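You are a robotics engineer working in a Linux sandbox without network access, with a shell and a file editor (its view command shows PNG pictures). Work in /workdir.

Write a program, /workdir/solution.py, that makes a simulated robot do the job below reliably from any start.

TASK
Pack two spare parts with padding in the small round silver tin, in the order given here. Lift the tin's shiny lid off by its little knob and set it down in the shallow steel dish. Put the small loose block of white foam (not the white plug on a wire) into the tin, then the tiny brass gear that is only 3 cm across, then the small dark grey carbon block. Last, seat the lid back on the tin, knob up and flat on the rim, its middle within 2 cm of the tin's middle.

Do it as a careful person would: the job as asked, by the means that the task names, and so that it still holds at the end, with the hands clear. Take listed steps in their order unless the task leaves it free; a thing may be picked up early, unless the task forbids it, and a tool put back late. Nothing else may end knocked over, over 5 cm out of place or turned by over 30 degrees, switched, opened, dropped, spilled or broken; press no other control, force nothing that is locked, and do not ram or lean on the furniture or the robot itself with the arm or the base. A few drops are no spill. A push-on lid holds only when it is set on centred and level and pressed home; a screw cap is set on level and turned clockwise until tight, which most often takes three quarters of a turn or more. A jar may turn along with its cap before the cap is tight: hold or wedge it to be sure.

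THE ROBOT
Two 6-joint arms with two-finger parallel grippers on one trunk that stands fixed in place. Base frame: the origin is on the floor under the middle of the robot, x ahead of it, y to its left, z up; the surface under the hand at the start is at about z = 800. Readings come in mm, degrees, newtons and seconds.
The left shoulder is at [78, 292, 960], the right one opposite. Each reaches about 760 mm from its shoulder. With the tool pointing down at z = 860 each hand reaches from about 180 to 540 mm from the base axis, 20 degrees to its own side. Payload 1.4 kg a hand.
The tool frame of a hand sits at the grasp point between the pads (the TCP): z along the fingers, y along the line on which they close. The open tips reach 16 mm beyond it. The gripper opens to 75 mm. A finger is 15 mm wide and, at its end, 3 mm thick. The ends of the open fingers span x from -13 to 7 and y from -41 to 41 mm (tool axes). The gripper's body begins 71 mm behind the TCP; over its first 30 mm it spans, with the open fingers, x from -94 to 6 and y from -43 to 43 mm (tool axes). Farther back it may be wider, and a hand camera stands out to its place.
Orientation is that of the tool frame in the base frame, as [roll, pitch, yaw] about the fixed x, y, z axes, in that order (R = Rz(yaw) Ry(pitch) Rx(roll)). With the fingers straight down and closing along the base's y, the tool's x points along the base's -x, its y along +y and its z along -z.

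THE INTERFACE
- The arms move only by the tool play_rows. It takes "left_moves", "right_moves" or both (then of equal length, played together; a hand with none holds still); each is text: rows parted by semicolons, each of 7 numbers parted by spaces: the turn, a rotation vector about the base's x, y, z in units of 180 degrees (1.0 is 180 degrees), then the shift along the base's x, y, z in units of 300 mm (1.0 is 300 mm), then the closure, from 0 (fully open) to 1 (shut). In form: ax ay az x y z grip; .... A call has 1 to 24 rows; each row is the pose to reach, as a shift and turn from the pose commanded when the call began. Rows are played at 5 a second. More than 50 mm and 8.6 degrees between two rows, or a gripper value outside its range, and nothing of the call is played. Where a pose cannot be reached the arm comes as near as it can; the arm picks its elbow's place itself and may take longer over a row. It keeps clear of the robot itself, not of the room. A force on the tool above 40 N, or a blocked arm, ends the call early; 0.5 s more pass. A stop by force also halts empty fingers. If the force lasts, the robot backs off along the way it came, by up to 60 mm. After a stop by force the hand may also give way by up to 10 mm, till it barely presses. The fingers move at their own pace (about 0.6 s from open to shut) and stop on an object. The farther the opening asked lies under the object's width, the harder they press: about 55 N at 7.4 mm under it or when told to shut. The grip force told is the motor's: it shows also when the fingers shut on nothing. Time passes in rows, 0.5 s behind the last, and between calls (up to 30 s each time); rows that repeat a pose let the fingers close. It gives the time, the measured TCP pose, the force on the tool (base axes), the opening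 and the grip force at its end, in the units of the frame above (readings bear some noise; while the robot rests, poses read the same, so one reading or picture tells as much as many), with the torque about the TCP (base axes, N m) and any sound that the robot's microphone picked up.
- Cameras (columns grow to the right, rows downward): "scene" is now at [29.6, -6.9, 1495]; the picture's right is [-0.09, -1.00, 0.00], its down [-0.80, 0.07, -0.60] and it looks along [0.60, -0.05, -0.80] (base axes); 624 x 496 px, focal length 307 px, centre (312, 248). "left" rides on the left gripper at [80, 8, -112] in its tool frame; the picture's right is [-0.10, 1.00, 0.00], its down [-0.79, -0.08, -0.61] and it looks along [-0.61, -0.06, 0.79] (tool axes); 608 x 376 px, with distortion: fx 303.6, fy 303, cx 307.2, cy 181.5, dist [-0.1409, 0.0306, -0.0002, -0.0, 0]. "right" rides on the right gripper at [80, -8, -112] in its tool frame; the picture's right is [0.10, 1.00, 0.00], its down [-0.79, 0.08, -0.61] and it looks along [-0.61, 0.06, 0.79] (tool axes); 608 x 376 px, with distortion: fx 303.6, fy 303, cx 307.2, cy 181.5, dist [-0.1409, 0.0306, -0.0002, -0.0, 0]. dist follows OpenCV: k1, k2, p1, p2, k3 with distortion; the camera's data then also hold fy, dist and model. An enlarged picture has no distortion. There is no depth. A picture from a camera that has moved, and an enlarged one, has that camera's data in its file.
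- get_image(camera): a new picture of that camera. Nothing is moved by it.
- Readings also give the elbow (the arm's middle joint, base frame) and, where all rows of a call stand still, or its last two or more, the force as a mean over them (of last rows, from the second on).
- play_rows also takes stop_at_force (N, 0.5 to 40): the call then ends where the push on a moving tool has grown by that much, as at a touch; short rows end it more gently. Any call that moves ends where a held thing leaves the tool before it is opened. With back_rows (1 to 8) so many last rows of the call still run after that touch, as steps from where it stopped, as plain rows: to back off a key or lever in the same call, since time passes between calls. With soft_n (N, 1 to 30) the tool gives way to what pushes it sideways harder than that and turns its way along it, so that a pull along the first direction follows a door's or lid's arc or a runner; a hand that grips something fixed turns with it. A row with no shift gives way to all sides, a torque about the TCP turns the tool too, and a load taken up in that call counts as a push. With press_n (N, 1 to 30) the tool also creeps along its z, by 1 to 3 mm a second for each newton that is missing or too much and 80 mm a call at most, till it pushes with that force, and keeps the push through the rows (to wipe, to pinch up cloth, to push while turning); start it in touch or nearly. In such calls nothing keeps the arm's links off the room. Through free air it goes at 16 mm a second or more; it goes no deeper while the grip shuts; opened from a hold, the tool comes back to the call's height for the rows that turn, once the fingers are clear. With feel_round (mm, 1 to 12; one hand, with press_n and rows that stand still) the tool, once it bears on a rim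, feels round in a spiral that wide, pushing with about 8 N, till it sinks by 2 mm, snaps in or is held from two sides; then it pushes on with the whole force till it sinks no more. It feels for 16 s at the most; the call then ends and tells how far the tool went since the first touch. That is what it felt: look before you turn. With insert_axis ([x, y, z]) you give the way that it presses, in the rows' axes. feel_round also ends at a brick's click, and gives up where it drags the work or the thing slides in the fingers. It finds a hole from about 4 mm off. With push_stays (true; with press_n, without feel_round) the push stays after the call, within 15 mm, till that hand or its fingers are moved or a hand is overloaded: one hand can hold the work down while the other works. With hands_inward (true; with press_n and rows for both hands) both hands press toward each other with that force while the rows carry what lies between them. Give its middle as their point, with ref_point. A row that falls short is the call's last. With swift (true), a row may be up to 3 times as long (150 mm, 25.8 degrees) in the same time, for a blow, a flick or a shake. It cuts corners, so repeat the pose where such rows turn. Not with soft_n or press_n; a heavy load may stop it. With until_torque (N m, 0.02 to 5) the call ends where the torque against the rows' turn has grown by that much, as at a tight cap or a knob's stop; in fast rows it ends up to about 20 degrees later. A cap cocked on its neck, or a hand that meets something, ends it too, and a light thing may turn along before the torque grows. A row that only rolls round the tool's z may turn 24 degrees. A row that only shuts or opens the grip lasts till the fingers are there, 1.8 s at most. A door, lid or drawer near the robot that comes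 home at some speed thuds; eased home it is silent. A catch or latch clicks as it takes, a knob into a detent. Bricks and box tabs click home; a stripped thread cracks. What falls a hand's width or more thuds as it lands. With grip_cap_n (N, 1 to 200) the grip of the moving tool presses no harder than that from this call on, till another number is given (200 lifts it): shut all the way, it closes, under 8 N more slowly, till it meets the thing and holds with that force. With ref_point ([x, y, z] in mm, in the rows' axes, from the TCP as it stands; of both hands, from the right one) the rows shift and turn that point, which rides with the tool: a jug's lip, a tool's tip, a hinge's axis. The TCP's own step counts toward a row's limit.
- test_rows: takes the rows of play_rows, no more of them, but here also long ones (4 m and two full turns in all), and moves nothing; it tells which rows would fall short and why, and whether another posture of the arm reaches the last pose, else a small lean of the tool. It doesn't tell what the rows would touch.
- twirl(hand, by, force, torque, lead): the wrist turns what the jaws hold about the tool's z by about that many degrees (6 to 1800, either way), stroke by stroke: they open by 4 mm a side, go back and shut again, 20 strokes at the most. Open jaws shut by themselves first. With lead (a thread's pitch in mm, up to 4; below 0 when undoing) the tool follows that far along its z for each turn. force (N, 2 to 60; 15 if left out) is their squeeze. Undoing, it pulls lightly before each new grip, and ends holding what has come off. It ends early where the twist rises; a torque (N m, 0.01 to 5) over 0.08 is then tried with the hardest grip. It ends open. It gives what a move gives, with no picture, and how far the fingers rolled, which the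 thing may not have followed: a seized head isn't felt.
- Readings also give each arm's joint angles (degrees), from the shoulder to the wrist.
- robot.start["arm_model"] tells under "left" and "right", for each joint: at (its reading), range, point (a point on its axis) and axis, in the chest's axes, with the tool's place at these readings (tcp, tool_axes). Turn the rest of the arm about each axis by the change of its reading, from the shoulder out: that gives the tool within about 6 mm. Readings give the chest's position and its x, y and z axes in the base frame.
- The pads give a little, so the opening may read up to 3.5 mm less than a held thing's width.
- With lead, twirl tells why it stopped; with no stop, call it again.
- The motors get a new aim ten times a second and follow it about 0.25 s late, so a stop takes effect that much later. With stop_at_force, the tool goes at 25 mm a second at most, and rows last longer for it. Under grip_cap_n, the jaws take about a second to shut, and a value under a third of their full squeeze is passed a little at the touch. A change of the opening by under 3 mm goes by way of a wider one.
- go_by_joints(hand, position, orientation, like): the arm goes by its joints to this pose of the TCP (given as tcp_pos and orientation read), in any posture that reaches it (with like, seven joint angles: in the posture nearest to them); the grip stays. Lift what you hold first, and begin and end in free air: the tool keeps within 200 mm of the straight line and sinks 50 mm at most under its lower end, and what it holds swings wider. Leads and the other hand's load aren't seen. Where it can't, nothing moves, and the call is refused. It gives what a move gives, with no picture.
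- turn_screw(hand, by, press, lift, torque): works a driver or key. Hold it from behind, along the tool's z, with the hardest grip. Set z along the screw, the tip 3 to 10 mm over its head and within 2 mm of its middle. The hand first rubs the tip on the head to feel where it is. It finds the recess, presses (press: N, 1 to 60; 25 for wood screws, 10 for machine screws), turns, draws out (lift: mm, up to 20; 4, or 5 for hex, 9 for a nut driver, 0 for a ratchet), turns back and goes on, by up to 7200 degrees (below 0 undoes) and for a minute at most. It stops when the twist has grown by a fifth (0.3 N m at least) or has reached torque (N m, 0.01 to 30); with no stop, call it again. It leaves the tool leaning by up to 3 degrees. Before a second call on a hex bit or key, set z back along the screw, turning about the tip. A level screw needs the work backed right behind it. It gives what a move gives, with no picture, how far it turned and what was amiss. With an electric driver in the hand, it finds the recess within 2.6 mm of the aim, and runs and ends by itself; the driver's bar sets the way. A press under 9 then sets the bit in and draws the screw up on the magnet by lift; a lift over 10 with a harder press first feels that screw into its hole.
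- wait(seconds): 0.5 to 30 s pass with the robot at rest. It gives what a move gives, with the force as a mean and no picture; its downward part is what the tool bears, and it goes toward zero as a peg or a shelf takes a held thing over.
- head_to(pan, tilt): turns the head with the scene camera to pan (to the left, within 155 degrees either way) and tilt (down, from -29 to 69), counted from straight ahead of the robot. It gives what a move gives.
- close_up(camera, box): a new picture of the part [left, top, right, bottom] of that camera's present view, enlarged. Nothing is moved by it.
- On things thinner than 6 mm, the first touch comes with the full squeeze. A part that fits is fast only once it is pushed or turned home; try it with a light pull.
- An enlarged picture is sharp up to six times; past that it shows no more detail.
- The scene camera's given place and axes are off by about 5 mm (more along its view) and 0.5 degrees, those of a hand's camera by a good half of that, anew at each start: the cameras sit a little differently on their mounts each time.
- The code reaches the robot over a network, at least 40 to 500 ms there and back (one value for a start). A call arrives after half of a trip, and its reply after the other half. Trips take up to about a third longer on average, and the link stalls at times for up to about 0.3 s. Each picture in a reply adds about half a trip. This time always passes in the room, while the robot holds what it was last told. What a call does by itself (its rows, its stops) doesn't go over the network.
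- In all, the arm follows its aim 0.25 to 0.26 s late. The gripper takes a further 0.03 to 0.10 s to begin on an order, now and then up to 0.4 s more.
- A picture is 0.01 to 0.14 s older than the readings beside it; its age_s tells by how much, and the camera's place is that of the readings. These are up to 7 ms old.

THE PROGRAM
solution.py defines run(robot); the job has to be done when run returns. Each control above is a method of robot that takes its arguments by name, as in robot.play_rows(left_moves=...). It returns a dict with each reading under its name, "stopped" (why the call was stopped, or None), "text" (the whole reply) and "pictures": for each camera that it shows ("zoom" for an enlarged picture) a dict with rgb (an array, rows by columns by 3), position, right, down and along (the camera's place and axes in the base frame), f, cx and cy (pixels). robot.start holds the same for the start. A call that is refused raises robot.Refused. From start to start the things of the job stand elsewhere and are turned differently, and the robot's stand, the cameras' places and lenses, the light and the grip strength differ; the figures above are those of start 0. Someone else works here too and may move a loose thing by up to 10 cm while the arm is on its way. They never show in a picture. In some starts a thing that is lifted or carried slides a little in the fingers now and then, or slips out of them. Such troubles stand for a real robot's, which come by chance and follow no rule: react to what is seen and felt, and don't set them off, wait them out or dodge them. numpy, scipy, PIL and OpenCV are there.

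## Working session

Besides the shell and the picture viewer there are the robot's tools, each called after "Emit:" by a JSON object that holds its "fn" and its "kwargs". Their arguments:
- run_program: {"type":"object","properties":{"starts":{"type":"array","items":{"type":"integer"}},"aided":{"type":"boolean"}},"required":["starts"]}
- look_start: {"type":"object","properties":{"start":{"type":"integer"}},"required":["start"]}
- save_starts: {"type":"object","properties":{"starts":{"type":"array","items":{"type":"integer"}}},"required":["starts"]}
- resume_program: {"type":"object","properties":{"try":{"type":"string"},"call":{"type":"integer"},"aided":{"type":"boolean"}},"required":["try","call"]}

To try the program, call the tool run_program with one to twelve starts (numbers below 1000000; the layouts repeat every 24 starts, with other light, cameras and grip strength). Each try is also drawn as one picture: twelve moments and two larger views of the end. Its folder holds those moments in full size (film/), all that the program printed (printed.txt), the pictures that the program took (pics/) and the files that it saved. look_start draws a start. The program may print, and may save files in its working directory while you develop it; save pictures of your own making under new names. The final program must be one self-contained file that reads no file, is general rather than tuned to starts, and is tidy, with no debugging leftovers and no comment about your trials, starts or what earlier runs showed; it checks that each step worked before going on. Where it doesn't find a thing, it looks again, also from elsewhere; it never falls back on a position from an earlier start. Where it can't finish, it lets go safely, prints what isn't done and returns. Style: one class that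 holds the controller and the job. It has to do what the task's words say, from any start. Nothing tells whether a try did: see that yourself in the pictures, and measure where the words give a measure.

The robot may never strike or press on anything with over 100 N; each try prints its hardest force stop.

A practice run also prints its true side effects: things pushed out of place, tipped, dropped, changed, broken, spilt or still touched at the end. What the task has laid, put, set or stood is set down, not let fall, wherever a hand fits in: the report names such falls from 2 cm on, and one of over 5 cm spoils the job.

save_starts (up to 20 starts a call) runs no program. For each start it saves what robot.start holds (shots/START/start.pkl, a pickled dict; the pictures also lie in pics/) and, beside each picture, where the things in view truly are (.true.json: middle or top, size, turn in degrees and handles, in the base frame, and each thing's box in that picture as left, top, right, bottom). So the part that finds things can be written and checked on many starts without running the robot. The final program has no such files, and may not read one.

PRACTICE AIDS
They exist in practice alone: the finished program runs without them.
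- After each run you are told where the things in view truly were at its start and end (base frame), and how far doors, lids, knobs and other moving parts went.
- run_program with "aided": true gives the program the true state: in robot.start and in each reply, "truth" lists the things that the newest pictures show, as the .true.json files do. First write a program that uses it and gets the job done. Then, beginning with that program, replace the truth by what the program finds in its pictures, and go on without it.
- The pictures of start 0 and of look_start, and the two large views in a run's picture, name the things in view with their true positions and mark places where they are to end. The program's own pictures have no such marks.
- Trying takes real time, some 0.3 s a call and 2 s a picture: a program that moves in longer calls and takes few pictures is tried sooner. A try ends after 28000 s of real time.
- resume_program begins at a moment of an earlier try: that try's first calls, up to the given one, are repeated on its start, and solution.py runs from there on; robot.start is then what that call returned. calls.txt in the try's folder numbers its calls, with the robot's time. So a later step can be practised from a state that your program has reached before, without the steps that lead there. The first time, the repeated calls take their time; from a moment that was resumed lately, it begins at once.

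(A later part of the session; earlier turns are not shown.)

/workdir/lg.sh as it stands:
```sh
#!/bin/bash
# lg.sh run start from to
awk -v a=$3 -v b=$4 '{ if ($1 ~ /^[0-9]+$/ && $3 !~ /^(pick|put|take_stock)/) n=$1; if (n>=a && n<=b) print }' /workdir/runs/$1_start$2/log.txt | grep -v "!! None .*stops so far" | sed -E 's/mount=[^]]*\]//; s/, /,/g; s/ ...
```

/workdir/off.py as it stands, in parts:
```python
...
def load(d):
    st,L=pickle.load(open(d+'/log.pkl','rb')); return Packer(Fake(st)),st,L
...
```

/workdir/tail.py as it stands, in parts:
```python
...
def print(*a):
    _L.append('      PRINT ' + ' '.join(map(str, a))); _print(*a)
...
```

Emit:
{"fn": "run_program", "kwargs": {"starts": [62,63,65,67,68,69,71,56], "aided": true}}

```text
start 62: the program ran to its end; ended at 313 s after 167 calls; force stops 0; side effects: none; picture: runs/016_start62/film.png
truly, at the start (base frame, mm): plug middle [410.0, 0.0, 853.0], turned -180.0 degrees; steel parts dish middle [544.0, 6.0, 821.0], turned 7.0 degrees; foam piece middle [375.0, -139.0, 809.0]; dross tin middle [410.0, 0.0, 820.0], turned -180.0 degrees; brass pinion middle [352.0, 131.0, 806.0], turned 87.0 degrees; carbon brush middle [553.0, 194.0, 804.0], turned -130.0 degrees; worm gearbox middle [417.0, -269.0, 859.0], turned -164.0 degrees; output shaft middle [396.0, -212.0, 850.0], turned to -0.0 degrees (shut -2.0, open 2.0); worm gearbox middle [413.0, -453.0, 859.0], turned -80.0 degrees; output shaft middle [414.0, -457.0, 850.0], turned to 0.0 degrees (shut -2.0, open 2.0); output shaft middle [332.0, -511.0, 850.0], turned to -0.0 degrees (shut -2.0, open 2.0); output shaft middle [519.0, -276.0, 850.0], turned to -0.0 degrees (shut -2.0, open 2.0); worm gearbox middle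 [541.0, -333.0, 859.0], turned -162.0 degrees; worm gearbox middle [321.0, -571.0, 859.0], turned 166.0 degrees; worm gearbox middle [575.0, -207.0, 859.0], turned -178.0 degrees; output shaft middle [569.0, -146.0, 850.0], turned to -0.0 degrees (shut -2.0, open 2.0)
truly, at the end (base frame, mm): plug middle [414.0, -2.0, 853.0], turned 176.0 degrees; steel parts dish middle [544.0, 6.0, 821.0], turned 7.0 degrees; foam piece middle [401.0, -15.0, 813.0]; dross tin middle [414.0, -2.0, 820.0], turned 169.0 degrees; brass pinion middle [419.0, 0.0, 810.0], turned 74.0 degrees; carbon brush middle [417.0, -2.0, 823.0], turned -164.0 degrees; worm gearbox middle [417.0, -269.0, 859.0], turned -164.0 degrees; worm gearbox middle [413.0, -453.0, 859.0], turned -80.0 degrees; output shaft middle [396.0, -212.0, 850.0], turned to -0.0 degrees (shut -2.0, open 2.0); output shaft middle [414.0, -457.0, 850.0], turned to 0.0 degrees (shut -2.0, open 2.0); output shaft middle [332.0, -511.0, 850.0], turned to -0.0 degrees (shut -2.0, open 2.0); worm gearbox middle [321.0, -571.0, 859.0], turned 166.0 degrees; output shaft middle [519.0, -276.0, 850.0], turned to -0.0 degrees (shut -2.0, open 2.0); worm gearbox middle [541.0, -333.0, 859.0], turned -162.0 degrees; gear motor middle [445.0, -576.0, 922.0], turned -172.0 degrees; worm gearbox middle [575.0, -207.0, 859.0], turned -178.0 degrees
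truly, parts that move: output shaft turns from -2 (shut) to 2 (open) degrees: -0 at the start, -0 to -0 on the way, -0 at the end; output shaft turns from -2 (shut) to 2 (open) degrees: 0 at the start, 0 to 0 on the way, 0 at the end; output shaft turns from -2 (shut) to 2 (open) degrees: -0 at the start, -0 to -0 on the way, -0 at the end; output shaft turns from -2 (shut) to 2 (open) degrees: -0 at the start, -0 to -0 on the way, -0 at the end; output shaft turns from -2 (shut) to 2 (open) degrees: -0 at the start, -0 to -0 on the way, -0 at the end; output shaft turns from -2 (shut) to 2 (open) degrees: -0 at the start, -0 to -0 on the way, -0 at the end; output shaft turns from -2 (shut) to 2 (open) degrees: -0 at the start, -0 to -0 on the way, -0 at the end; output shaft turns from -2 (shut) to 2 (open) degrees: -0 at the start, -0 to -0 on the way, -0 at the end
The foam, the gear and the carbon block are in the tin, and the lid is on.

start 63: the program ran to its end; ended at 416 s after 185 calls; force stops 0; side effects: none; picture: runs/016_start63/film.png
truly, at the start (base frame, mm): plug middle [410.0, -50.0, 853.0], turned -180.0 degrees; steel parts dish middle [552.0, -13.0, 821.0], turned 94.0 degrees; foam piece middle [375.0, -189.0, 809.0]; dross tin middle [410.0, -50.0, 820.0], turned -180.0 degrees; brass pinion middle [327.0, 161.0, 806.0], turned 167.0 degrees; carbon brush middle [492.0, 174.0, 804.0], turned 164.0 degrees; output shaft middle [396.0, -262.0, 850.0], turned to -0.0 degrees (shut -2.0, open 2.0); worm gearbox middle [417.0, -319.0, 859.0], turned -164.0 degrees; output shaft middle [519.0, -326.0, 850.0], turned to -0.0 degrees (shut -2.0, open 2.0); worm gearbox middle [413.0, -503.0, 859.0], turned -80.0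 degrees; output shaft middle [414.0, -507.0, 850.0], turned to 0.0 degrees (shut -2.0, open 2.0); worm gearbox middle [541.0, -383.0, 859.0], turned -162.0 degrees; shaft sleeve middle [643.0, 297.0, 820.0], turned -71.0 degrees; shaft sleeve middle [645.0, 362.0, 820.0], turned -93.0 degrees; output shaft middle [332.0, -561.0, 850.0], turned to -0.0 degrees (shut -2.0, open 2.0); worm gearbox middle [575.0, -257.0, 859.0], turned -178.0 degrees
truly, at the end (base frame, mm): plug middle [410.0, -49.0, 853.0], turned -179.0 degrees; steel parts dish middle [552.0, -13.0, 821.0], turned 94.0 degrees; foam piece middle [398.0, -59.0, 813.0]; dross tin middle [411.0, -50.0, 820.0], turned -179.0 degrees; brass pinion middle [418.0, -47.0, 810.0], turned 107.0 degrees; carbon brush middle [408.0, -49.0, 823.0], turned 132.0 degrees; worm gearbox middle [417.0, -319.0, 859.0], turned -164.0 degrees; output shaft middle [396.0, -262.0, 850.0], turned to -0.0 degrees (shut -2.0, open 2.0); worm gearbox middle [413.0, -503.0, 859.0], turned -80.0 degrees; output shaft middle [414.0, -507.0, 850.0], turned to 0.0 degrees (shut -2.0, open 2.0); output shaft middle [332.0, -561.0, 850.0], turned to -0.0 degrees (shut -2.0, open 2.0); output shaft middle [519.0, -326.0, 850.0], turned to -0.0 degrees (shut -2.0, open 2.0); worm gearbox middle [541.0, -383.0, 859.0], turned -162.0 degrees; worm gearbox middle [321.0, -621.0, 859.0], turned 166.0 degrees; worm gearbox middle [575.0, -257.0, 859.0], turned -178.0 degrees; output shaft middle [569.0, -196.0, 850.0], turned to -0.0 degrees (shut -2.0, open 2.0)
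truly, parts that move: output shaft turns from -2 (shut) to 2 (open) degrees: -0 at the start, -0 to -0 on the way, -0 at the end; output shaft turns from -2 (shut) to 2 (open) degrees: -0 at the start, -0 to -0 on the way, -0 at the end; output shaft turns from -2 (shut) to 2 (open) degrees: 0 at the start, 0 to 0 on the way, 0 at the end; output shaft turns from -2 (shut) to 2 (open) degrees: -0 at the start, -0 to -0 on the way, -0 at the end; output shaft turns from -2 (shut) to 2 (open) degrees: -0 at the start, -0 to -0 on the way, -0 at the end; output shaft turns from -2 (shut) to 2 (open) degrees: -0 at the start, -0 to -0 on the way, -0 at the end
Setback: the brass gear is no longer where it was seen.
The foam, the gear and the carbon block are in the tin, and the lid is on.

start 65: the program ran to its end; ended at 357 s after 172 calls; force stops 0; side effects: none; picture: runs/016_start65/film.png
truly, at the start (base frame, mm): plug middle [460.0, 0.0, 853.0], turned 180.0 degrees; steel parts dish middle [600.0, -30.0, 821.0], turned 180.0 degrees; foam piece middle [425.0, -139.0, 809.0]; dross tin middle [460.0, 0.0, 820.0], turned 180.0 degrees; brass pinion middle [442.0, 128.0, 806.0], turned 130.0 degrees; carbon brush middle [391.0, 48.0, 804.0], turned -96.0 degrees; output shaft middle [446.0, -212.0, 850.0], turned to -0.0 degrees (shut -2.0, open 2.0); worm gearbox middle [466.0, -269.0, 859.0], turned -164.0 degrees; output shaft middle [568.0, -276.0, 850.0], turned to -0.0 degrees (shut -2.0, open 2.0); output shaft middle [619.0, -146.0, 850.0], turned to -0.0 degrees (shut -2.0, open 2.0); worm gearbox middle [625.0, -207.0, 859.0], turned -178.0 degrees; worm gearbox middle [591.0, -333.0, 859.0], turned -162.0 degrees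; worm gearbox middle [463.0, -454.0, 859.0], turned -80.0 degrees; output shaft middle [464.0, -457.0, 850.0], turned to 0.0 degrees (shut -2.0, open 2.0)
truly, at the end (base frame, mm): plug middle [458.0, 1.0, 853.0], turned -179.0 degrees; steel parts dish middle [600.0, -30.0, 821.0], turned 180.0 degrees; foam piece middle [451.0, -12.0, 812.0]; dross tin middle [460.0, 0.0, 820.0], turned 179.0 degrees; worm gearbox middle [466.0, -269.0, 859.0], turned -164.0 degrees; output shaft middle [446.0, -212.0, 850.0], turned to -0.0 degrees (shut -2.0, open 2.0); output shaft middle [382.0, -511.0, 850.0], turned to -0.0 degrees (shut -2.0, open 2.0); worm gearbox middle [463.0, -454.0, 859.0], turned -80.0 degrees; output shaft middle [464.0, -457.0, 850.0], turned to 0.0 degrees (shut -2.0, open 2.0); worm gearbox middle [371.0, -571.0, 859.0], turned 166.0 degrees; output shaft middle [568.0, -276.0, 850.0], turned to -0.0 degrees (shut -2.0, open 2.0); worm gearbox middle [591.0, -333.0, 859.0], turned -162.0 degrees; gear motor middle [494.0, -577.0, 922.0], turned -172.0 degrees; worm gearbox middle [625.0, -207.0, 859.0], turned -178.0 degrees; output shaft middle [619.0, -146.0, 850.0], turned to -0.0 degrees (shut -2.0, open 2.0)
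truly, parts that move: output shaft turns from -2 (shut) to 2 (open) degrees: -0 at the start, -0 to -0 on the way, -0 at the end; output shaft turns from -2 (shut) to 2 (open) degrees: -0 at the start, -0 to -0 on the way, -0 at the end; output shaft turns from -2 (shut) to 2 (open) degrees: -0 at the start, -0 to -0 on the way, -0 at the end; output shaft turns from -2 (shut) to 2 (open) degrees: 0 at the start, 0 to 0 on the way, 0 at the end; output shaft turns from -2 (shut) to 2 (open) degrees: -0 at the start, -0 to -0 on the way, -0 at the end; output shaft turns from -2 (shut) to 2 (open) degrees: -0 at the start, -0 to -0 on the way, -0 at the end; output shaft turns from -2 (shut) to 2 (open) degrees: -0 at the start, -0 to -0 on the way, -0 at the end
The foam, the gear and the carbon block are in the tin, and the lid is on.

start 67: the program ran to its end; ended at 364 s after 175 calls; force stops 0; side effects: none; picture: runs/016_start67/film.png
truly, at the start (base frame, mm): plug middle [460.0, 0.0, 853.0], turned 180.0 degrees; steel parts dish middle [600.0, -30.0, 821.0], turned 180.0 degrees; foam piece middle [425.0, -139.0, 809.0]; dross tin middle [460.0, 0.0, 820.0], turned 180.0 degrees; brass pinion middle [541.0, 208.0, 806.0], turned -48.0 degrees; carbon brush middle [489.0, 96.0, 804.0], turned -50.0 degrees; output shaft middle [446.0, -212.0, 850.0], turned to -0.0 degrees (shut -2.0, open 2.0); worm gearbox middle [466.0, -269.0, 859.0], turned -164.0 degrees; output shaft middle [568.0, -276.0, 850.0], turned to -0.0 degrees (shut -2.0, open 2.0); output shaft middle [619.0, -146.0, 850.0], turned to -0.0 degrees (shut -2.0, open 2.0); worm gearbox middle [625.0, -207.0, 859.0], turned -178.0 degrees; worm gearbox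 middle [463.0, -454.0, 859.0], turned -80.0 degrees; output shaft middle [464.0, -457.0, 850.0], turned to 0.0 degrees (shut -2.0, open 2.0); worm gearbox middle [591.0, -333.0, 859.0], turned -162.0 degrees
truly, at the end (base frame, mm): plug middle [461.0, 0.0, 853.0], turned -164.0 degrees; steel parts dish middle [600.0, -30.0, 821.0], turned 180.0 degrees; foam piece middle [472.0, 15.0, 813.0]; dross tin middle [462.0, 1.0, 820.0], turned -179.0 degrees; brass pinion middle [459.0, -5.0, 810.0], turned -134.0 degrees; carbon brush middle [467.0, 0.0, 824.0], turned 6.0 degrees; worm gearbox middle [466.0, -269.0, 859.0], turned -164.0 degrees; output shaft middle [446.0, -212.0, 850.0], turned to -0.0 degrees (shut -2.0, open 2.0); output shaft middle [382.0, -511.0, 850.0], turned to -0.0 degrees (shut -2.0, open 2.0); worm gearbox middle [463.0, -454.0, 859.0], turned -80.0 degrees; output shaft middle [464.0, -457.0, 850.0], turned to 0.0 degrees (shut -2.0, open 2.0); worm gearbox middle [371.0, -571.0, 859.0], turned 166.0 degrees; output shaft middle [568.0, -276.0, 850.0], turned to -0.0 degrees (shut -2.0, open 2.0); worm gearbox middle [591.0, -333.0, 859.0], turned -162.0 degrees; gear motor middle [494.0, -577.0, 922.0], turned -172.0 degrees; worm gearbox middle [625.0, -207.0, 859.0], turned -178.0 degrees
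truly, parts that move: output shaft turns from -2 (shut) to 2 (open) degrees: -0 at the start, -0 to -0 on the way, -0 at the end; output shaft turns from -2 (shut) to 2 (open) degrees: -0 at the start, -0 to -0 on the way, -0 at the end; output shaft turns from -2 (shut) to 2 (open) degrees: -0 at the start, -0 to -0 on the way, -0 at the end; output shaft turns from -2 (shut) to 2 (open) degrees: 0 at the start, 0 to 0 on the way, 0 at the end; output shaft turns from -2 (shut) to 2 (open) degrees: -0 at the start, -0 to -0 on the way, -0 at the end; output shaft turns from -2 (shut) to 2 (open) degrees: -0 at the start, -0 to -0 on the way, -0 at the end; output shaft turns from -2 (shut) to 2 (open) degrees: -0 at the start, -0 to -0 on the way, -0 at the end
The foam, the gear and the carbon block are in the tin, and the lid is on.

start 68: the program ran to its end; ended at 372 s after 166 calls; force stops 0; side effects: none; picture: runs/016_start68/film.png
truly, at the start (base frame, mm): plug middle [360.0, -50.0, 853.0], turned 180.0 degrees; steel parts dish middle [500.0, -80.0, 821.0], turned 180.0 degrees; foam piece middle [325.0, -189.0, 809.0]; dross tin middle [360.0, -50.0, 820.0], turned 180.0 degrees; brass pinion middle [261.0, 135.0, 806.0], turned -16.0 degrees; carbon brush middle [321.0, 171.0, 804.0], turned -153.0 degrees; output shaft middle [346.0, -262.0, 850.0], turned to -0.0 degrees (shut -2.0, open 2.0); worm gearbox middle [366.0, -319.0, 859.0], turned -164.0 degrees; output shaft middle [519.0, -196.0, 850.0], turned to -0.0 degrees (shut -2.0, open 2.0); output shaft middle [468.0, -326.0, 850.0], turned to -0.0 degrees (shut -2.0, open 2.0); worm gearbox middle [525.0, -257.0, 859.0], turned -178.0 degrees; worm gearbox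 middle [491.0, -383.0, 859.0], turned -162.0 degrees; shaft sleeve middle [594.0, 297.0, 820.0], turned -71.0 degrees; white connector middle [576.0, -182.0, 808.0], turned -108.0 degrees; shaft sleeve middle [595.0, 362.0, 820.0], turned -93.0 degrees; worm gearbox middle [363.0, -504.0, 859.0], turned -80.0 degrees
truly, at the end (base frame, mm): plug middle [364.0, -48.0, 853.0], turned -179.0 degrees; steel parts dish middle [500.0, -80.0, 821.0], turned 180.0 degrees; foam piece middle [378.0, -41.0, 813.0]; dross tin middle [365.0, -49.0, 820.0], turned -178.0 degrees; worm gearbox middle [366.0, -319.0, 859.0], turned -164.0 degrees; output shaft middle [346.0, -262.0, 850.0], turned to -0.0 degrees (shut -2.0, open 2.0); worm gearbox middle [363.0, -504.0, 859.0], turned -80.0 degrees; output shaft middle [468.0, -326.0, 850.0], turned to -0.0 degrees (shut -2.0, open 2.0); output shaft middle [364.0, -507.0, 850.0], turned to 0.0 degrees (shut -2.0, open 2.0); worm gearbox middle [491.0, -383.0, 859.0], turned -162.0 degrees; output shaft middle [282.0, -561.0, 850.0], turned to -0.0 degrees (shut -2.0, open 2.0); worm gearbox middle [525.0, -257.0, 859.0], turned -178.0 degrees; output shaft middle [519.0, -196.0, 850.0], turned to -0.0 degrees (shut -2.0, open 2.0); worm gearbox middle [271.0, -621.0, 859.0], turned 166.0 degrees; gear motor middle [394.0, -627.0, 922.0], turned -172.0 degrees; output shaft middle [607.0, -310.0, 850.0], turned to -0.0 degrees (shut -2.0, open 2.0)
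truly, parts that move: output shaft turns from -2 (shut) to 2 (open) degrees: -0 at the start, -0 to -0 on the way, -0 at the end; output shaft turns from -2 (shut) to 2 (open) degrees: -0 at the start, -0 to -0 on the way, -0 at the end; output shaft turns from -2 (shut) to 2 (open) degrees: -0 at the start, -0 to -0 on the way, -0 at the end; output shaft turns from -2 (shut) to 2 (open) degrees: 0 at the start, 0 to 0 on the way, 0 at the end; output shaft turns from -2 (shut) to 2 (open) degrees: -0 at the start, -0 to -0 on the way, -0 at the end; output shaft turns from -2 (shut) to 2 (open) degrees: -0 at the start, -0 to -0 on the way, -0 at the end; output shaft turns from -2 (shut) to 2 (open) degrees: -0 at the start, -0 to -0 on the way, -0 at the end; output shaft turns from -2 (shut) to 2 (open) degrees: -0 at the start, -0 to -0 on the way, -0 at the end
The foam, the gear and the carbon block are in the tin, and the lid is on.

start 69: the program ran to its end; ended at 343 s after 177 calls; force stops 0; side effects: none; picture: runs/016_start69/film.png
truly, at the start (base frame, mm): plug middle [410.0, 0.0, 853.0], turned 180.0 degrees; steel parts dish middle [550.0, -30.0, 821.0], turned 180.0 degrees; foam piece middle [375.0, -139.0, 809.0]; dross tin middle [410.0, 0.0, 820.0], turned 180.0 degrees; brass pinion middle [353.0, 229.0, 806.0], turned 87.0 degrees; carbon brush middle [541.0, 149.0, 804.0], turned 130.0 degrees; output shaft middle [396.0, -212.0, 850.0], turned to -0.0 degrees (shut -2.0, open 2.0); worm gearbox middle [416.0, -269.0, 859.0], turned -164.0 degrees; output shaft middle [569.0, -146.0, 850.0], turned to -0.0 degrees (shut -2.0, open 2.0); output shaft middle [518.0, -276.0, 850.0], turned to -0.0 degrees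 (shut -2.0, open 2.0); worm gearbox middle [575.0, -207.0, 859.0], turned -178.0 degrees; worm gearbox middle [541.0, -333.0, 859.0], turned -162.0 degrees; worm gearbox middle [413.0, -454.0, 859.0], turned -80.0 degrees; output shaft middle [414.0, -457.0, 850.0], turned to 0.0 degrees (shut -2.0, open 2.0); white connector middle [626.0, -132.0, 808.0], turned -108.0 degrees; shaft sleeve middle [644.0, 347.0, 820.0], turned -71.0 degrees
truly, at the end (base frame, mm): plug middle [407.0, -1.0, 853.0], turned -179.0 degrees; steel parts dish middle [550.0, -30.0, 821.0], turned 180.0 degrees; foam piece middle [395.0, -11.0, 813.0]; dross tin middle [409.0, -1.0, 820.0], turned -179.0 degrees; brass pinion middle [417.0, 4.0, 810.0], turned 140.0 degrees; carbon brush middle [410.0, -5.0, 824.0], turned -120.0 degrees; worm gearbox middle [416.0, -269.0, 859.0], turned -164.0 degrees; output shaft middle [396.0, -212.0, 850.0], turned to -0.0 degrees (shut -2.0, open 2.0); worm gearbox middle [413.0, -454.0, 859.0], turned -80.0 degrees; output shaft middle [414.0, -457.0, 850.0], turned to 0.0 degrees (shut -2.0, open 2.0); output shaft middle [332.0, -511.0, 850.0], turned to -0.0 degrees (shut -2.0, open 2.0); worm gearbox middle [321.0, -571.0, 859.0], turned 166.0 degrees; output shaft middle [518.0, -276.0, 850.0], turned to -0.0 degrees (shut -2.0, open 2.0); worm gearbox middle [541.0, -333.0, 859.0], turned -162.0 degrees; gear motor middle [444.0, -577.0, 922.0], turned -172.0 degrees; worm gearbox middle [575.0, -207.0, 859.0], turned -178.0 degrees
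truly, parts that move: output shaft turns from -2 (shut) to 2 (open) degrees: -0 at the start, -0 to -0 on the way, -0 at the end; output shaft turns from -2 (shut) to 2 (open) degrees: -0 at the start, -0 to -0 on the way, -0 at the end; output shaft turns from -2 (shut) to 2 (open) degrees: -0 at the start, -0 to -0 on the way, -0 at the end; output shaft turns from -2 (shut) to 2 (open) degrees: 0 at the start, 0 to 0 on the way, 0 at the end; output shaft turns from -2 (shut) to 2 (open) degrees: -0 at the start, -0 to -0 on the way, -0 at the end; output shaft turns from -2 (shut) to 2 (open) degrees: -0 at the start, -0 to -0 on the way, -0 at the end; output shaft turns from -2 (shut) to 2 (open) degrees: -0 at the start, -0 to -0 on the way, -0 at the end
The foam, the gear and the carbon block are in the tin, and the lid is on.

start 71: the program ran to its end; ended at 383 s after 185 calls; force stops 0; side effects: none; picture: runs/016_start71/film.png
truly, at the start (base frame, mm): plug middle [410.0, 0.0, 853.0], turned 180.0 degrees; steel parts dish middle [550.0, -30.0, 821.0], turned 180.0 degrees; foam piece middle [375.0, -139.0, 809.0]; dross tin middle [410.0, 0.0, 820.0], turned 180.0 degrees; brass pinion middle [474.0, 185.0, 806.0], turned 151.0 degrees; carbon brush middle [442.0, 126.0, 804.0], turned 176.0 degrees; output shaft middle [396.0, -212.0, 850.0], turned to -0.0 degrees (shut -2.0, open 2.0); worm gearbox middle [416.0, -269.0, 859.0], turned -164.0 degrees; output shaft middle [518.0, -276.0, 850.0], turned to -0.0 degrees (shut -2.0, open 2.0); output shaft middle [569.0, -146.0, 850.0], turned to -0.0 degrees (shut -2.0, open 2.0); worm gearbox middle [575.0, -207.0, 859.0], turned -178.0 degrees; worm gearbox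 middle [541.0, -333.0, 859.0], turned -162.0 degrees; worm gearbox middle [413.0, -454.0, 859.0], turned -80.0 degrees; output shaft middle [414.0, -457.0, 850.0], turned to 0.0 degrees (shut -2.0, open 2.0); output shaft middle [332.0, -511.0, 850.0], turned to -0.0 degrees (shut -2.0, open 2.0); white connector middle [626.0, -132.0, 808.0], turned -108.0 degrees
truly, at the end (base frame, mm): plug middle [425.0, -65.0, 853.0], turned 173.0 degrees; steel parts dish middle [550.0, -30.0, 821.0], turned 180.0 degrees; foam piece middle [406.0, -77.0, 813.0]; dross tin middle [421.0, -68.0, 820.0], turned 177.0 degrees; brass pinion middle [427.0, -65.0, 810.0], turned 45.0 degrees; carbon brush middle [420.0, -67.0, 820.0], turned 135.0 degrees; worm gearbox middle [416.0, -269.0, 859.0], turned -164.0 degrees; output shaft middle [396.0, -212.0, 850.0], turned to -0.0 degrees (shut -2.0, open 2.0); worm gearbox middle [413.0, -454.0, 859.0], turned -80.0 degrees; output shaft middle [332.0, -511.0, 850.0], turned to -0.0 degrees (shut -2.0, open 2.0); output shaft middle [414.0, -457.0, 850.0], turned to 0.0 degrees (shut -2.0, open 2.0); worm gearbox middle [321.0, -571.0, 859.0], turned 166.0 degrees; output shaft middle [518.0, -276.0, 850.0], turned to -0.0 degrees (shut -2.0, open 2.0); worm gearbox middle [541.0, -333.0, 859.0], turned -162.0 degrees; gear motor middle [444.0, -577.0, 922.0], turned -172.0 degrees; worm gearbox middle [575.0, -207.0, 859.0], turned -178.0 degrees
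truly, parts that move: output shaft turns from -2 (shut) to 2 (open) degrees: -0 at the start, -0 to -0 on the way, -0 at the end; output shaft turns from -2 (shut) to 2 (open) degrees: -0 at the start, -0 to -0 on the way, -0 at the end; output shaft turns from -2 (shut) to 2 (open) degrees: -0 at the start, -0 to -0 on the way, -0 at the end; output shaft turns from -2 (shut) to 2 (open) degrees: 0 at the start, 0 to 0 on the way, 0 at the end; output shaft turns from -2 (shut) to 2 (open) degrees: -0 at the start, -0 to -0 on the way, -0 at the end; output shaft turns from -2 (shut) to 2 (open) degrees: -0 at the start, -0 to -0 on the way, -0 at the end; output shaft turns from -2 (shut) to 2 (open) degrees: -0 at the start, -0 to -0 on the way, -0 at the end
Setback: the tin is no longer where it was seen.
The foam, the gear and the carbon block are in the tin, and the lid is on.

start 56: the program ran to its end; ended at 319 s after 170 calls; force stops 0; side effects: none; picture: runs/016_start56/film.png
truly, at the start (base frame, mm): plug middle [360.0, -50.0, 853.0], turned 180.0 degrees; steel parts dish middle [500.0, -80.0, 821.0], turned 180.0 degrees; foam piece middle [325.0, -189.0, 809.0]; dross tin middle [360.0, -50.0, 820.0], turned 180.0 degrees; brass pinion middle [333.0, 82.0, 806.0], turned 86.0 degrees; carbon brush middle [440.0, 43.0, 804.0], turned 5.0 degrees; output shaft middle [346.0, -262.0, 850.0], turned to -0.0 degrees (shut -2.0, open 2.0); worm gearbox middle [366.0, -319.0, 859.0], turned -164.0 degrees; output shaft middle [519.0, -196.0, 850.0], turned to -0.0 degrees (shut -2.0, open 2.0); output shaft middle [468.0, -326.0, 850.0], turned to -0.0 degrees (shut -2.0, open 2.0); shaft sleeve middle [594.0, 297.0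, 820.0], turned -71.0 degrees; worm gearbox middle [525.0, -257.0, 859.0], turned -178.0 degrees; shaft sleeve middle [595.0, 362.0, 820.0], turned -93.0 degrees; worm gearbox middle [491.0, -383.0, 859.0], turned -162.0 degrees; white connector middle [576.0, -182.0, 808.0], turned -108.0 degrees; shaft sleeve middle [651.0, 299.0, 820.0], turned -67.0 degrees
truly, at the end (base frame, mm): plug middle [357.0, -53.0, 853.0], turned -179.0 degrees; steel parts dish middle [500.0, -80.0, 821.0], turned 180.0 degrees; foam piece middle [348.0, -59.0, 812.0]; dross tin middle [360.0, -50.0, 820.0], turned 180.0 degrees; brass pinion middle [368.0, -45.0, 810.0], turned 67.0 degrees; carbon brush middle [364.0, -54.0, 820.0], turned -56.0 degrees; worm gearbox middle [366.0, -319.0, 859.0], turned -164.0 degrees; output shaft middle [346.0, -262.0, 850.0], turned to -0.0 degrees (shut -2.0, open 2.0); worm gearbox middle [363.0, -504.0, 859.0], turned -80.0 degrees; output shaft middle [468.0, -326.0, 850.0], turned to -0.0 degrees (shut -2.0, open 2.0); output shaft middle [364.0, -507.0, 850.0], turned to 0.0 degrees (shut -2.0, open 2.0); worm gearbox middle [491.0, -383.0, 859.0], turned -162.0 degrees; output shaft middle [282.0, -561.0, 850.0], turned to -0.0 degrees (shut -2.0, open 2.0); worm gearbox middle [525.0, -257.0, 859.0], turned -178.0 degrees; output shaft middle [519.0, -196.0, 850.0], turned to -0.0 degrees (shut -2.0, open 2.0); worm gearbox middle [271.0, -621.0, 859.0], turned 166.0 degrees
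truly, parts that move: output shaft turns from -2 (shut) to 2 (open) degrees: -0 at the start, -0 to -0 on the way, -0 at the end; output shaft turns from -2 (shut) to 2 (open) degrees: -0 at the start, -0 to -0 on the way, -0 at the end; output shaft turns from -2 (shut) to 2 (open) degrees: -0 at the start, -0 to -0 on the way, -0 at the end; output shaft turns from -2 (shut) to 2 (open) degrees: 0 at the start, 0 to 0 on the way, 0 at the end; output shaft turns from -2 (shut) to 2 (open) degrees: -0 at the start, -0 to -0 on the way, -0 at the end; output shaft turns from -2 (shut) to 2 (open) degrees: -0 at the start, -0 to -0 on the way, -0 at the end
The foam, the gear and the carbon block are in the tin, and the lid is on.
```

```bash
cd /workdir && cp core.py core_v3.py; for s in 65 68 71; do echo $s; grep -E "^      T|PRINT" runs/016_start$s/log.txt | sed -E 's/, /,/g; s/t0?z[0-9.]*//g; s/\.0\b//g' | awk '{k=""; for(i=1;i<=NF;i++) if ($i ~ /^tin/) k=$i; if (k!=p || $1!="T") print; if ($1=="T") p=k; if ($0 ~ /bru/ && $0 ~ /pin/) last=$0} END {print "last", last}' | cut -c1-150; done; python3 - <<'E'
import pickle
st,L=pickle.load(open('/workdir/runs/016_start71/log.pkl','rb'))
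for t in L[50][2]['truth']:
    if t['name']=='plug': print(t)
st,L=pickle.load(open('/workdir/runs/012_start1/log.pkl','rb'))
for t in L[-1][2]['truth']:
    if t['name']=='plug': print(t)
E
cat exp.py | head -30; grep -n "" runs/016_start69/calls.txt | sed -n 36,42p | cut -c1-120;  ./lg.sh 016 69 34 42 120 | grep -v " T "
```

```text
65
      T plu[460,0,853] pie[425,-139,809] tin[460,0,820] pin[442,128,806] bru[391,48,804]
      PRINT The foam,the gear and the carbon block are in the tin,and the lid is on.
last       T plu[458,1,853] pie[451,-12,812] tin[460,0,820] pin[467,7,810] bru[458,0,823]t6z829
68
      T plu[360,-50,853] pie[325,-189,809] tin[360,-50,820] pin[261,135,806] bru[321,171,804]
      T plu[503,-90,827] pie[373,-41,813] tin[361,-50,820] pin[261,135,806] bru[321,171,804]
      T plu[503,-90,827] pie[375,-40,813] tin[364,-49,820] pin[261,135,806] bru[321,171,804]
      T plu[503,-90,827] pie[379,-40,813] tin[365,-49,820] pin[261,135,806] bru[321,171,804]
      T plu[503,-90,827] pie[378,-41,813] tin[365,-50,820] pin[359,-55,810] bru[321,171,804]
      T plu[365,-48,854]t1z868 pie[378,-41,813] tin[365,-49,820] pin[359,-55,810] bru[364,-51,824]t13z833
      PRINT The foam,the gear and the carbon block are in the tin,and the lid is on.
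last       T plu[364,-48,853] pie[378,-41,813] tin[365,-49,820] pin[359,-55,810] bru[364,-51,824]t13z833
71
      T plu[410,0,853] pie[375,-139,809] tin[410,0,820] pin[474,185,806] bru[442,126,804]
      T plu[555,-33,827] pie[414,7,878] tin[423,-67,820] pin[474,185,806] bru[442,126,804]
      PRINT Setback: the tin is no longer where it was seen.
      T plu[555,-33,827] pie[410,-75,813] tin[421,-68,820] pin[474,185,806] bru[442,126,804]
      PRINT The foam,the gear and the carbon block are in the tin,and the lid is on.
last       T plu[425,-65,853] pie[406,-77,813] tin[421,-68,820] pin[427,-65,810] bru[420,-67,820]
{'name': 'plug', 'centre': [555.0, -33.0, 827.0], 'size': [68.0, 68.0, 27.0], 'yaw': 168.0, 'tilt': 0, 'foot_top_z': [814.0, 841.0], 'handles': [[555.0, -33.0, 836.0]]}
{'name': 'plug', 'centre': [462.0, -59.0, 835.0], 'size': [68.0, 68.0, 27.0], 'yaw': -156.0, 'tilt': 69, 'foot_top_z': [792.0, 879.0], 'handles': [[454.0, -57.0, 839.0]]}

def run(robot):
    np.set_printoptions(suppress=True, linewidth=250, precision=1)
    import pickle
    st = pickle.load(open('/workdir/runs/012_start18/log.pkl', 'rb'))[0]
    robot.start.setdefault('arm_model', st['arm_model'])
    robot.start['pictures'] = st['pictures']
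    P = Packer(robot); arm = P.arms['right']; arm.closure = 1.0
    P.call('get_image', camera='right')
    def lid(r): return next((np.array(t['centre']), t.get('tilt')) for t in r['truth'] if t['name'] == 'plug')
    p, R = P.read_pose(arm); off = R.T @ (lid(robot.start)[0] - p)
    def show(tag):
        o = tag
        for k in range(5):
            r = P.readings if k == 0 else P.call('wait', seconds=0.5 if k < 4 else 3)
            p, R = P.read_pose(arm); c, t = lid(r)
            o += f" | {r['time']:.1f} {(c - p - R @ off).round().astype(int).tolist()} t{t}"
        print(o.replace(', ', ','), 'q', P.read_joints(arm)[1:4].round(), 'F', r['right_wrist_force'])
    R0 = P.pose(arm)[1]
    for tag, pt, pace in (('up', [455, -45, 960], 16), ('out', [560, -20, 950], 16), ('in', [380, -110, 950], 16), ('out fast', [560, -20, 950], 35),
                          ('down', [560, -20, 920], 16), ('in fast', [380, -110, 950], 35), ('out slow', [560, -20, 950], 6)):
        P.move(arm, np.array(pt, float), R0, pace); show(tag)
36:36 62.1 s get_image
37:37 65.8 s play_rows
38:38 68.3 s play_rows
39:39 69.7 s play_rows
40:40 73.3 s play_rows
41:41 73.4 s get_image
42:42 75.9 s play_rows
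 34 60 move(right,[412.1,0.6,880],3.00) err=[-4.4,-3.1,-5.4] op=37 ff=0.2 F=[-1.1,-1.5,-0.2]
 35 62 move(right,[412.1,0.6,880],3.00) err=[1.2,-0.61,0.76] op=37 ff=0.1 F=[-1.6,-2.1,-1.1]
 36 62 confirm(right,lid) -> [0,-0.2,0] fit=[412.1,0.4,840]0.00 score=0.21
 36 62 look(right) -> view(391,438,[0.4,-0.2,-0.5,-0,0.1,0]) shift=[0.8,-7.1,-5.8] twist=[0.82,1.81,0.9]
 37 66 move(right,[412.1,0.4,856],6) err=[-0.79,-1.07,-1.5] op=37 ff=0 F=[0.6,0,2.3]
 38 68 set_opening(right,0) op=19.2 ff=40.4 F=[-1.5,-1.9,1.2]
 39 70 move(right,[412.1,0.1,882.7],16) err=[0.3,-0.9,-3.4] op=19.2 ff=41.1 F=[0.3,0.3,-3.5]
 47 84 put(right,dish)
 40 73 move(right,[549.3,-31.6,882.7]) err=[0.37,-0.65,-0.58] op=19.2 ff=40.7 F=[-7.5,-3.1,-2.1]
 41 73 confirm(right,dish) -> [0.7,0.5,0] fit=[550.2,-31,800]0.00 score=0.29
 41 73 look(right) -> view(230,250,[-1.4,3.6,0.2,0.2,0.1,0.2]) shift=[-0.6,-3.5,-5.7] twist=[0.47,1.82,0.85]
 42 76 move(right,[550,-31.1,864.7],12.00) err=[0.38,-0.9,-1.28] op=19.2 ff=40 F=[1.8,1.1,0.4]
```

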